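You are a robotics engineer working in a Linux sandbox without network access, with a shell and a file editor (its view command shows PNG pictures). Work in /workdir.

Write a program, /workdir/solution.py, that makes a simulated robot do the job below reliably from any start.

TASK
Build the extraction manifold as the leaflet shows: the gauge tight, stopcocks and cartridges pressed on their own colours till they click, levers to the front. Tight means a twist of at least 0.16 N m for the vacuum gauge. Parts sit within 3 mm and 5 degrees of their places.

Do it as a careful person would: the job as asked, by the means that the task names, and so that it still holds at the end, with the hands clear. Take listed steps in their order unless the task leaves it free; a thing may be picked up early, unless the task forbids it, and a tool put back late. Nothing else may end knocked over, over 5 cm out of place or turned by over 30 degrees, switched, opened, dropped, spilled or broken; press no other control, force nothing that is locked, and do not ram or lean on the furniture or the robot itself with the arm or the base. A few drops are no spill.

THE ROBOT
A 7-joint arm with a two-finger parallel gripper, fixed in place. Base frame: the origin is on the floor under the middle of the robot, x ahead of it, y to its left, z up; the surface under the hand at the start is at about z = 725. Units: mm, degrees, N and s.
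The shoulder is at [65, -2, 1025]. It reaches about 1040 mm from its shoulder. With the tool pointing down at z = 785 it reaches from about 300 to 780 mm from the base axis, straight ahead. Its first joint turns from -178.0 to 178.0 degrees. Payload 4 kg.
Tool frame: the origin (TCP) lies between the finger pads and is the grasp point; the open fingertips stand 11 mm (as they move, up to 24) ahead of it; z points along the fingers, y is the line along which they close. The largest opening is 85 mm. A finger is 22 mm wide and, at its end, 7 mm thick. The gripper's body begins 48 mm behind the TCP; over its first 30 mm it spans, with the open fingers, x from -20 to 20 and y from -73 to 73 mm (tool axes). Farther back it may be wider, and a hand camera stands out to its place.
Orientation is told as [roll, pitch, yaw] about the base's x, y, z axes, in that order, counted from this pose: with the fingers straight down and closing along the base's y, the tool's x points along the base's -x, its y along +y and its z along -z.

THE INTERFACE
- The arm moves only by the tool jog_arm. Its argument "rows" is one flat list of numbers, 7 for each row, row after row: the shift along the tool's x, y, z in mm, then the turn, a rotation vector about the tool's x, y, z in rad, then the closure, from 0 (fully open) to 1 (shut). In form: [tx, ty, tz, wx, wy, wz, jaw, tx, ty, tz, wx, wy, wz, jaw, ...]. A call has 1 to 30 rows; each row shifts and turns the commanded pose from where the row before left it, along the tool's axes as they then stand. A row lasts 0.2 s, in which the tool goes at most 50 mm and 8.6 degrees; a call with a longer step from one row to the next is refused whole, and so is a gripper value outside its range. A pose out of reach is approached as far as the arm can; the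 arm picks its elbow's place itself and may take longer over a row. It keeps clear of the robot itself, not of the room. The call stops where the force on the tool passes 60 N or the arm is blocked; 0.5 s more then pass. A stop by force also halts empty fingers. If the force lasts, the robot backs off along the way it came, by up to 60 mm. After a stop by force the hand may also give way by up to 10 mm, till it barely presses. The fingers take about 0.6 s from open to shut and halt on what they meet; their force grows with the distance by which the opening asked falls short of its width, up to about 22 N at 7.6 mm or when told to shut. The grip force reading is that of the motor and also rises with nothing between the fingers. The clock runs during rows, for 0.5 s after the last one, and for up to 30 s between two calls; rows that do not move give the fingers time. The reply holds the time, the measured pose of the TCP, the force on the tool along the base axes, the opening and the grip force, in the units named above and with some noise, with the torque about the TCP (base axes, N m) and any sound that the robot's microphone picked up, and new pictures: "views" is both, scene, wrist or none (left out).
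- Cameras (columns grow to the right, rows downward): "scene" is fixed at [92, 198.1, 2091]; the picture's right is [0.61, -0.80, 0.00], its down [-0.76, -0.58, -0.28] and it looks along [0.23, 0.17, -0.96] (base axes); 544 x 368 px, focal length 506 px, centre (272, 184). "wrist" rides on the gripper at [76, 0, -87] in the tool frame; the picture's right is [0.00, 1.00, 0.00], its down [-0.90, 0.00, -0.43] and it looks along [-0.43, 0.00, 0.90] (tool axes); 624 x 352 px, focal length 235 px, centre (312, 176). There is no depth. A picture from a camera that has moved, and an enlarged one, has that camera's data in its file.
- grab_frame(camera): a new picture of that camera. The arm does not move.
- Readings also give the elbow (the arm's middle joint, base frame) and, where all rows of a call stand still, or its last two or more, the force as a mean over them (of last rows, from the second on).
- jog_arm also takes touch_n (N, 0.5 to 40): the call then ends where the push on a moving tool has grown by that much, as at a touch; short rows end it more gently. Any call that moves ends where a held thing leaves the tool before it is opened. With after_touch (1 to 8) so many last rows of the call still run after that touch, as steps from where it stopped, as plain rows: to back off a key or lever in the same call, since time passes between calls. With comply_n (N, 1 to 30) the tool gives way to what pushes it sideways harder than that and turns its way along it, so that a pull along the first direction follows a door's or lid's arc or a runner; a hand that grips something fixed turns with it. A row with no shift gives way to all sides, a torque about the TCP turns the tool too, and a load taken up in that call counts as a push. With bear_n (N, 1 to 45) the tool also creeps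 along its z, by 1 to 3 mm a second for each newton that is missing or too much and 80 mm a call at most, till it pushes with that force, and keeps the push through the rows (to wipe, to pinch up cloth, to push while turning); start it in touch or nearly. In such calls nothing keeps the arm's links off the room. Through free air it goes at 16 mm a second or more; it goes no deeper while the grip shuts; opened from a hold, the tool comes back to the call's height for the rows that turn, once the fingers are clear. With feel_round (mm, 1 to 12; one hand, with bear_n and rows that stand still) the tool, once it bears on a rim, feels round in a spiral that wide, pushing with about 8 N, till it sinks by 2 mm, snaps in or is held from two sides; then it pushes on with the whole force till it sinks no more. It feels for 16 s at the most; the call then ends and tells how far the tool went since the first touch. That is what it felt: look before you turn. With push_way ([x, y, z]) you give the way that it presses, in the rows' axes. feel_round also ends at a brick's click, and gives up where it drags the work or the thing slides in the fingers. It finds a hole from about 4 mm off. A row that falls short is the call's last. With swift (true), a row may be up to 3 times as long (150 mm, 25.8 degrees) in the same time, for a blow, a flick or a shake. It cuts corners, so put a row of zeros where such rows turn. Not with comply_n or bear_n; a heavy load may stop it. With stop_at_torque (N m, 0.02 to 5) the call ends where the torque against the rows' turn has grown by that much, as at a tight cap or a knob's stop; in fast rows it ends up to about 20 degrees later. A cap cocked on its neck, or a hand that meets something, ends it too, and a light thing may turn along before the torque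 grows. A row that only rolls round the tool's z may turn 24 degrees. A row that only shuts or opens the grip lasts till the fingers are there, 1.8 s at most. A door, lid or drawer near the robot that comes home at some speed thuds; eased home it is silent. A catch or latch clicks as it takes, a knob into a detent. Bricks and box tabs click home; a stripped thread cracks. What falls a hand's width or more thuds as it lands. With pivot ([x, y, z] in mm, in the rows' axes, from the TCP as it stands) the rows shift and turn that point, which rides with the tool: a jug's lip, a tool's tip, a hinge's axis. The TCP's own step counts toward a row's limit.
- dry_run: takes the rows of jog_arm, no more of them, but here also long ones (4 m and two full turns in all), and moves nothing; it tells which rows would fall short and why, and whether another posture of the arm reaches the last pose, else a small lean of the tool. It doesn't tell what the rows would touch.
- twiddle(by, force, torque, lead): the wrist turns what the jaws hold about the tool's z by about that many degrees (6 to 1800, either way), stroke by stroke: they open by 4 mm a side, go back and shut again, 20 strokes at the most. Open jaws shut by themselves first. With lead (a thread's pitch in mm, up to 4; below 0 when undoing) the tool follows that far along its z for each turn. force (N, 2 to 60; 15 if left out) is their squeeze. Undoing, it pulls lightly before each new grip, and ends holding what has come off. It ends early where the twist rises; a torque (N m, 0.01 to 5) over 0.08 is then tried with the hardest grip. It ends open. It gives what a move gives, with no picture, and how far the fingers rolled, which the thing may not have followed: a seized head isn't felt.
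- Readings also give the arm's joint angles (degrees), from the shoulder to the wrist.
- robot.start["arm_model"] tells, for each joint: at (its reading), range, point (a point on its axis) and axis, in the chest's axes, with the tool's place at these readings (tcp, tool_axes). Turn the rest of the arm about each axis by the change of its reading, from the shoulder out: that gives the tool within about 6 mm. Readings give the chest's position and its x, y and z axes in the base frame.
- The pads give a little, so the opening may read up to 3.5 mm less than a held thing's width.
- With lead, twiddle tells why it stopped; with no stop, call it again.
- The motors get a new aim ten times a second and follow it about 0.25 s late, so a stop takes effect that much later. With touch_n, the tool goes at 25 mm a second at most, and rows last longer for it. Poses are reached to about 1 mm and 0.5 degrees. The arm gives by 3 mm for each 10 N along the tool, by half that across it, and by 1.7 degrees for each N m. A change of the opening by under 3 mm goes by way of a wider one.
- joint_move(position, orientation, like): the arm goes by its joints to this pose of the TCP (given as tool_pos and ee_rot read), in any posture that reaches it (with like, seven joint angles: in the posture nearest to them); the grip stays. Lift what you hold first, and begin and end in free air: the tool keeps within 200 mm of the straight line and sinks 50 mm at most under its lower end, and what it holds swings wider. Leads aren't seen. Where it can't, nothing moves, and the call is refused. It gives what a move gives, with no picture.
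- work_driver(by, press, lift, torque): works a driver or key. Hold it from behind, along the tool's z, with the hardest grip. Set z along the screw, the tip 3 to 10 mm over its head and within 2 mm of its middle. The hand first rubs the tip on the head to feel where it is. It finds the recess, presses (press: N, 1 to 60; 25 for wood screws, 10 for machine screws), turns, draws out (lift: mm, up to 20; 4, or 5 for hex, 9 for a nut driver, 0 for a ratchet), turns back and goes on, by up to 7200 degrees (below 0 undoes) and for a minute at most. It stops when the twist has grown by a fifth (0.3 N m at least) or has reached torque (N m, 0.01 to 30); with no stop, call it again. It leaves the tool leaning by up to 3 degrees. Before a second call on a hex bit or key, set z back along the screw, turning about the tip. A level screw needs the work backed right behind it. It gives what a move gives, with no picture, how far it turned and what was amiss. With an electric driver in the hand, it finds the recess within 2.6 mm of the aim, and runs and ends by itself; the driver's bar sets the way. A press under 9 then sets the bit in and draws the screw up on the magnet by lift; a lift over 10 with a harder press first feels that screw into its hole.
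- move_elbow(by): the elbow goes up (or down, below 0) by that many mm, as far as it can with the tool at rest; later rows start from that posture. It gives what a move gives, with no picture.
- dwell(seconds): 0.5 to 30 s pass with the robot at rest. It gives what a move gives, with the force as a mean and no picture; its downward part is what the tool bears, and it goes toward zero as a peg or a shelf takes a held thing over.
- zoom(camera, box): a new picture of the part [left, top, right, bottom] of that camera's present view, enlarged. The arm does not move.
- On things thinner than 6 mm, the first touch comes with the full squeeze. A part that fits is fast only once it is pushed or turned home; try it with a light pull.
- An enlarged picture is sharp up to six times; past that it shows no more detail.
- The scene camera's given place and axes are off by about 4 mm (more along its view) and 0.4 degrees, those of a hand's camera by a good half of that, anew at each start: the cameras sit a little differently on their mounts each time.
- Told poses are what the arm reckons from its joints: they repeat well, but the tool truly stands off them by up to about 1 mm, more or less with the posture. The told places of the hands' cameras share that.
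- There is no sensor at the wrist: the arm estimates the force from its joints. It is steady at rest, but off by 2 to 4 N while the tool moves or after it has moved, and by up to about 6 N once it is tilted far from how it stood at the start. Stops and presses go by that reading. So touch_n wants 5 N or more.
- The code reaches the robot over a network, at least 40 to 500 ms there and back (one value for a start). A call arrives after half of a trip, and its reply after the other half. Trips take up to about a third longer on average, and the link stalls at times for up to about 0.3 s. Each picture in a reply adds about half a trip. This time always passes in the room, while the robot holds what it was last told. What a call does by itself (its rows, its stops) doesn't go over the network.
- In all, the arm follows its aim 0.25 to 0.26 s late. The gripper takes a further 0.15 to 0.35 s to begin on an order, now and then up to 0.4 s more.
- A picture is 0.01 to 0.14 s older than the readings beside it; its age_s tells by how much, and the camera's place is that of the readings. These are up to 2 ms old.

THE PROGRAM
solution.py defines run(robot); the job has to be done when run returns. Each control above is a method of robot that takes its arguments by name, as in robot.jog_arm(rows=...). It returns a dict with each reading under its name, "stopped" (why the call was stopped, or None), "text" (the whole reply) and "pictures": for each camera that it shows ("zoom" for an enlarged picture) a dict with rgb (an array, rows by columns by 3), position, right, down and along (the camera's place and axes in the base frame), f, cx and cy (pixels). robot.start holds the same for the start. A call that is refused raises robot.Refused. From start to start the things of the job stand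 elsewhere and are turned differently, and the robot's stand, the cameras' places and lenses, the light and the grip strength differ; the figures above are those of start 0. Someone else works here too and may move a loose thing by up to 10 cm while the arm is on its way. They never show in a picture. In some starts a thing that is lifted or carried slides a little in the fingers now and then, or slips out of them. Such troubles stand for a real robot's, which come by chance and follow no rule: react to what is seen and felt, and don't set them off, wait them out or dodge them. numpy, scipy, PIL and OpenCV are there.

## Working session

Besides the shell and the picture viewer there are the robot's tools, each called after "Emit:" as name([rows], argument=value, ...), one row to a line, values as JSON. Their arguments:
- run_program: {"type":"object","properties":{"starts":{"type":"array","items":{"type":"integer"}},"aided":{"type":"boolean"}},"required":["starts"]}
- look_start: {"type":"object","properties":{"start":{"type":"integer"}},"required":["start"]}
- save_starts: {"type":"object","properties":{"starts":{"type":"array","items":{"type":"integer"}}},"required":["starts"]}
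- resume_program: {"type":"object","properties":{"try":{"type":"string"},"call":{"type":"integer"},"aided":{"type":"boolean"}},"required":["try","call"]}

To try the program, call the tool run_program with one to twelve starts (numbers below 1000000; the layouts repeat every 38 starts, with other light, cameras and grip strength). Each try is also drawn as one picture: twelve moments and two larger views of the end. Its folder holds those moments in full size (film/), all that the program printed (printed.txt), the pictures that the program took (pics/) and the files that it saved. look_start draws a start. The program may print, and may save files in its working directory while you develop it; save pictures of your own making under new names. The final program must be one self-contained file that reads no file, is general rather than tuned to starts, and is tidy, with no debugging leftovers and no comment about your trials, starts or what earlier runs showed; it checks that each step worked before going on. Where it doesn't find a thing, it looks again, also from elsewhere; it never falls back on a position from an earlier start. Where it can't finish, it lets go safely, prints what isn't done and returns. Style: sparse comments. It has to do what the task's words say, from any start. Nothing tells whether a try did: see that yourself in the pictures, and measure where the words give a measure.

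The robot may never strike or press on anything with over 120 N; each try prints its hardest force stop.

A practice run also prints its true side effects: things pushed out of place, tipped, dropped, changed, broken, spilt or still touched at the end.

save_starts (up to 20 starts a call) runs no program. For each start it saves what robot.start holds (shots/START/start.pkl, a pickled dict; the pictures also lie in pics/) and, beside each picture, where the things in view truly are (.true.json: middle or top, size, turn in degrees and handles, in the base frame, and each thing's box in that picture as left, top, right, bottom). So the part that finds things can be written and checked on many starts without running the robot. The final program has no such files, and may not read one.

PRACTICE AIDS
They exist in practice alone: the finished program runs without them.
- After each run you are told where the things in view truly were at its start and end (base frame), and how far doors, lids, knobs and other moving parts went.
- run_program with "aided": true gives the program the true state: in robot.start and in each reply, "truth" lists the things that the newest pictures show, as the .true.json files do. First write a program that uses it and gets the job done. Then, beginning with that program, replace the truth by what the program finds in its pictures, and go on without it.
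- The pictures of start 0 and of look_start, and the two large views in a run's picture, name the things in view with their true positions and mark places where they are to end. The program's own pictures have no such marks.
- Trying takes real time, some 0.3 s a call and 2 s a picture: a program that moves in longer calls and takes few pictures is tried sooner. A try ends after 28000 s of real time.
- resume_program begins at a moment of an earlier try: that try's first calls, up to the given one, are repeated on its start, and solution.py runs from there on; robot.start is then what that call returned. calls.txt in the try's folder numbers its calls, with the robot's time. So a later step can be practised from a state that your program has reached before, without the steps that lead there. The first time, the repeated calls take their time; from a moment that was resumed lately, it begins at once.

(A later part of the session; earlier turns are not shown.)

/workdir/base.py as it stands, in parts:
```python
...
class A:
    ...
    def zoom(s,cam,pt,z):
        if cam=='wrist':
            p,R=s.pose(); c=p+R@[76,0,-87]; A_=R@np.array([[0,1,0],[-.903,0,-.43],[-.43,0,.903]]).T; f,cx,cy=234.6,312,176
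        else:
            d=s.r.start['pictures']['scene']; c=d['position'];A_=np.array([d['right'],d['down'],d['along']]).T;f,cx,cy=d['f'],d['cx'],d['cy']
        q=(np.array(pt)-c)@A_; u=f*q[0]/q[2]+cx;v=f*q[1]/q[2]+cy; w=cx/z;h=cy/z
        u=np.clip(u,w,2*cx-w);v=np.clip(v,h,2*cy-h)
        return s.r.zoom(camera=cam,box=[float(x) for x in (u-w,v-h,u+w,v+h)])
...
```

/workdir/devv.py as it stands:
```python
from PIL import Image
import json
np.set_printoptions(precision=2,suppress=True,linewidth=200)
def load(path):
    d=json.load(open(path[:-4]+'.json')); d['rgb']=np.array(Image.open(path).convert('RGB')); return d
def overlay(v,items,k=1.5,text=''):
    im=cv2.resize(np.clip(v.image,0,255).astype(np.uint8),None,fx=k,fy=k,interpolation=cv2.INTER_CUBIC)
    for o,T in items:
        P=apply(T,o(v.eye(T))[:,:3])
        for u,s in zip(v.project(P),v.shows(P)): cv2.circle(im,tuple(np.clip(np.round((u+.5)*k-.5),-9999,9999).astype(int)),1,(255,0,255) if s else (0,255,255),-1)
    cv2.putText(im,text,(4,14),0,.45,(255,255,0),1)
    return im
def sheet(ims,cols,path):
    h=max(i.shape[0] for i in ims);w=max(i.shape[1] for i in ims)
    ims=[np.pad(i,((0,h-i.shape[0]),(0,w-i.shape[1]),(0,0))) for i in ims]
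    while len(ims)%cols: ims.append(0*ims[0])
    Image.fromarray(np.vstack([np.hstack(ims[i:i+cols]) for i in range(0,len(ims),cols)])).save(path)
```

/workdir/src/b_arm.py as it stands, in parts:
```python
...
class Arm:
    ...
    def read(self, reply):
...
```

View /workdir/tmp/m.png

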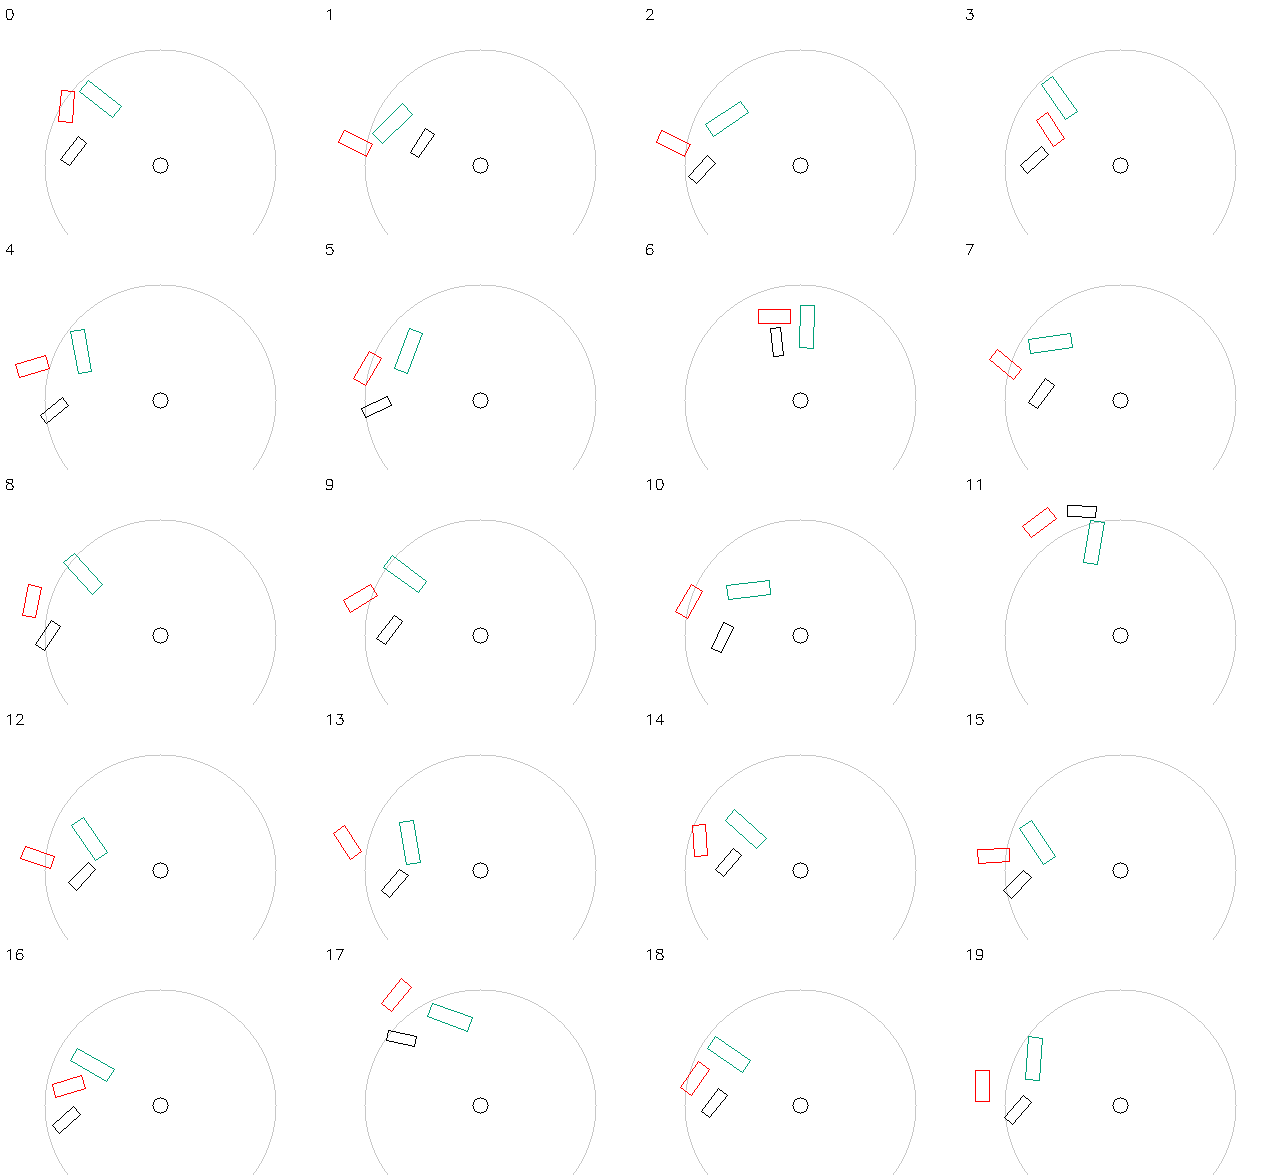

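```bash
cd /workdir && ls runs/011_start6/pics | head -12; ls runs/011_start6/pics | wc -l; du -sh runs/011_start6; df -h /workdir | tail -1; grep -n "zoom\|grab" runs/011_start6/calls.txt | awk '{print $1}' | cut -d: -f1 | tr '\n' ' '; cat runs/011_start6/pics/$(ls runs/011_start6/pics | grep 'zoom.json' | sed -n 20p)
```

```text
095_scene.json
095_scene.png
096_wrist.json
096_wrist.png
098_zoom.json
098_zoom.png
099_wrist.json
099_wrist.png
105_zoom.json
105_zoom.png
109_zoom.json
109_zoom.png
158
28M	runs/011_start6
/dev/vda        252G  1.5G   80G   2% /
1 2 3 4 5 6 8 9 11 12 13 15 16 17 19 20 21 23 24 29 32 33 74 75 77 78 83 86 87 99 100 105 108 109 110 121 122 127 130 131 132 141 142 149 152 153 154 164 165 170 173 174 175 187 193 196 197 199 210 212 213 214 219 222 223 237 238 243 246 247 261 262 263 268 271 272 290 291 296 299 300 318 319 324 327 328 346 347 352 355 356 375 376 382 385 386 404 405 410 413 414 {"position": [587.5, -46.8, 995.8], "right": [-0.0349, -0.9994, -0.0006], "down": [-0.9031, 0.0312, 0.4284], "along": [-0.428, 0.0155, -0.9037], "f": 267.2, "cx": 315.6, "cy": 200.4, "age_s": 0.02}
```

```bash
cd /workdir && cat > tmp/lv.py <<'E'
import glob
exec(open('src/a_vision.py').read()); exec(open('devv.py').read())
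fs=sorted(glob.glob('runs/011_start6/pics/*zoom.png'))
L=[(f,load(f)) for f in fs]
ims=[]
for f,d in L:
    if d['f']>1000 and d['position'][1]<-100 and d['position'][2]<930 and 230<int(f.split('/')[-1][:3])<390:
        print(f,d['f'],d['position']); ims.append(cv2.resize(d['rgb'][150:352,232:392],None,fx=2,fy=2,interpolation=cv2.INTER_CUBIC))
sheet(ims[:8],4,'tmp/m.png')
E
python3 tmp/lv.py
```

```text
runs/011_start6/pics/251_zoom.png 1262.8 [426.5, -225.2, 920.9]
runs/011_start6/pics/277_zoom.png 1256.7 [418.9, -187.1, 920.1]
runs/011_start6/pics/303_zoom.png 1260.9 [423.9, -251.9, 920.5]
runs/011_start6/pics/333_zoom.png 1270.6 [426.4, -217.0, 922.1]
```

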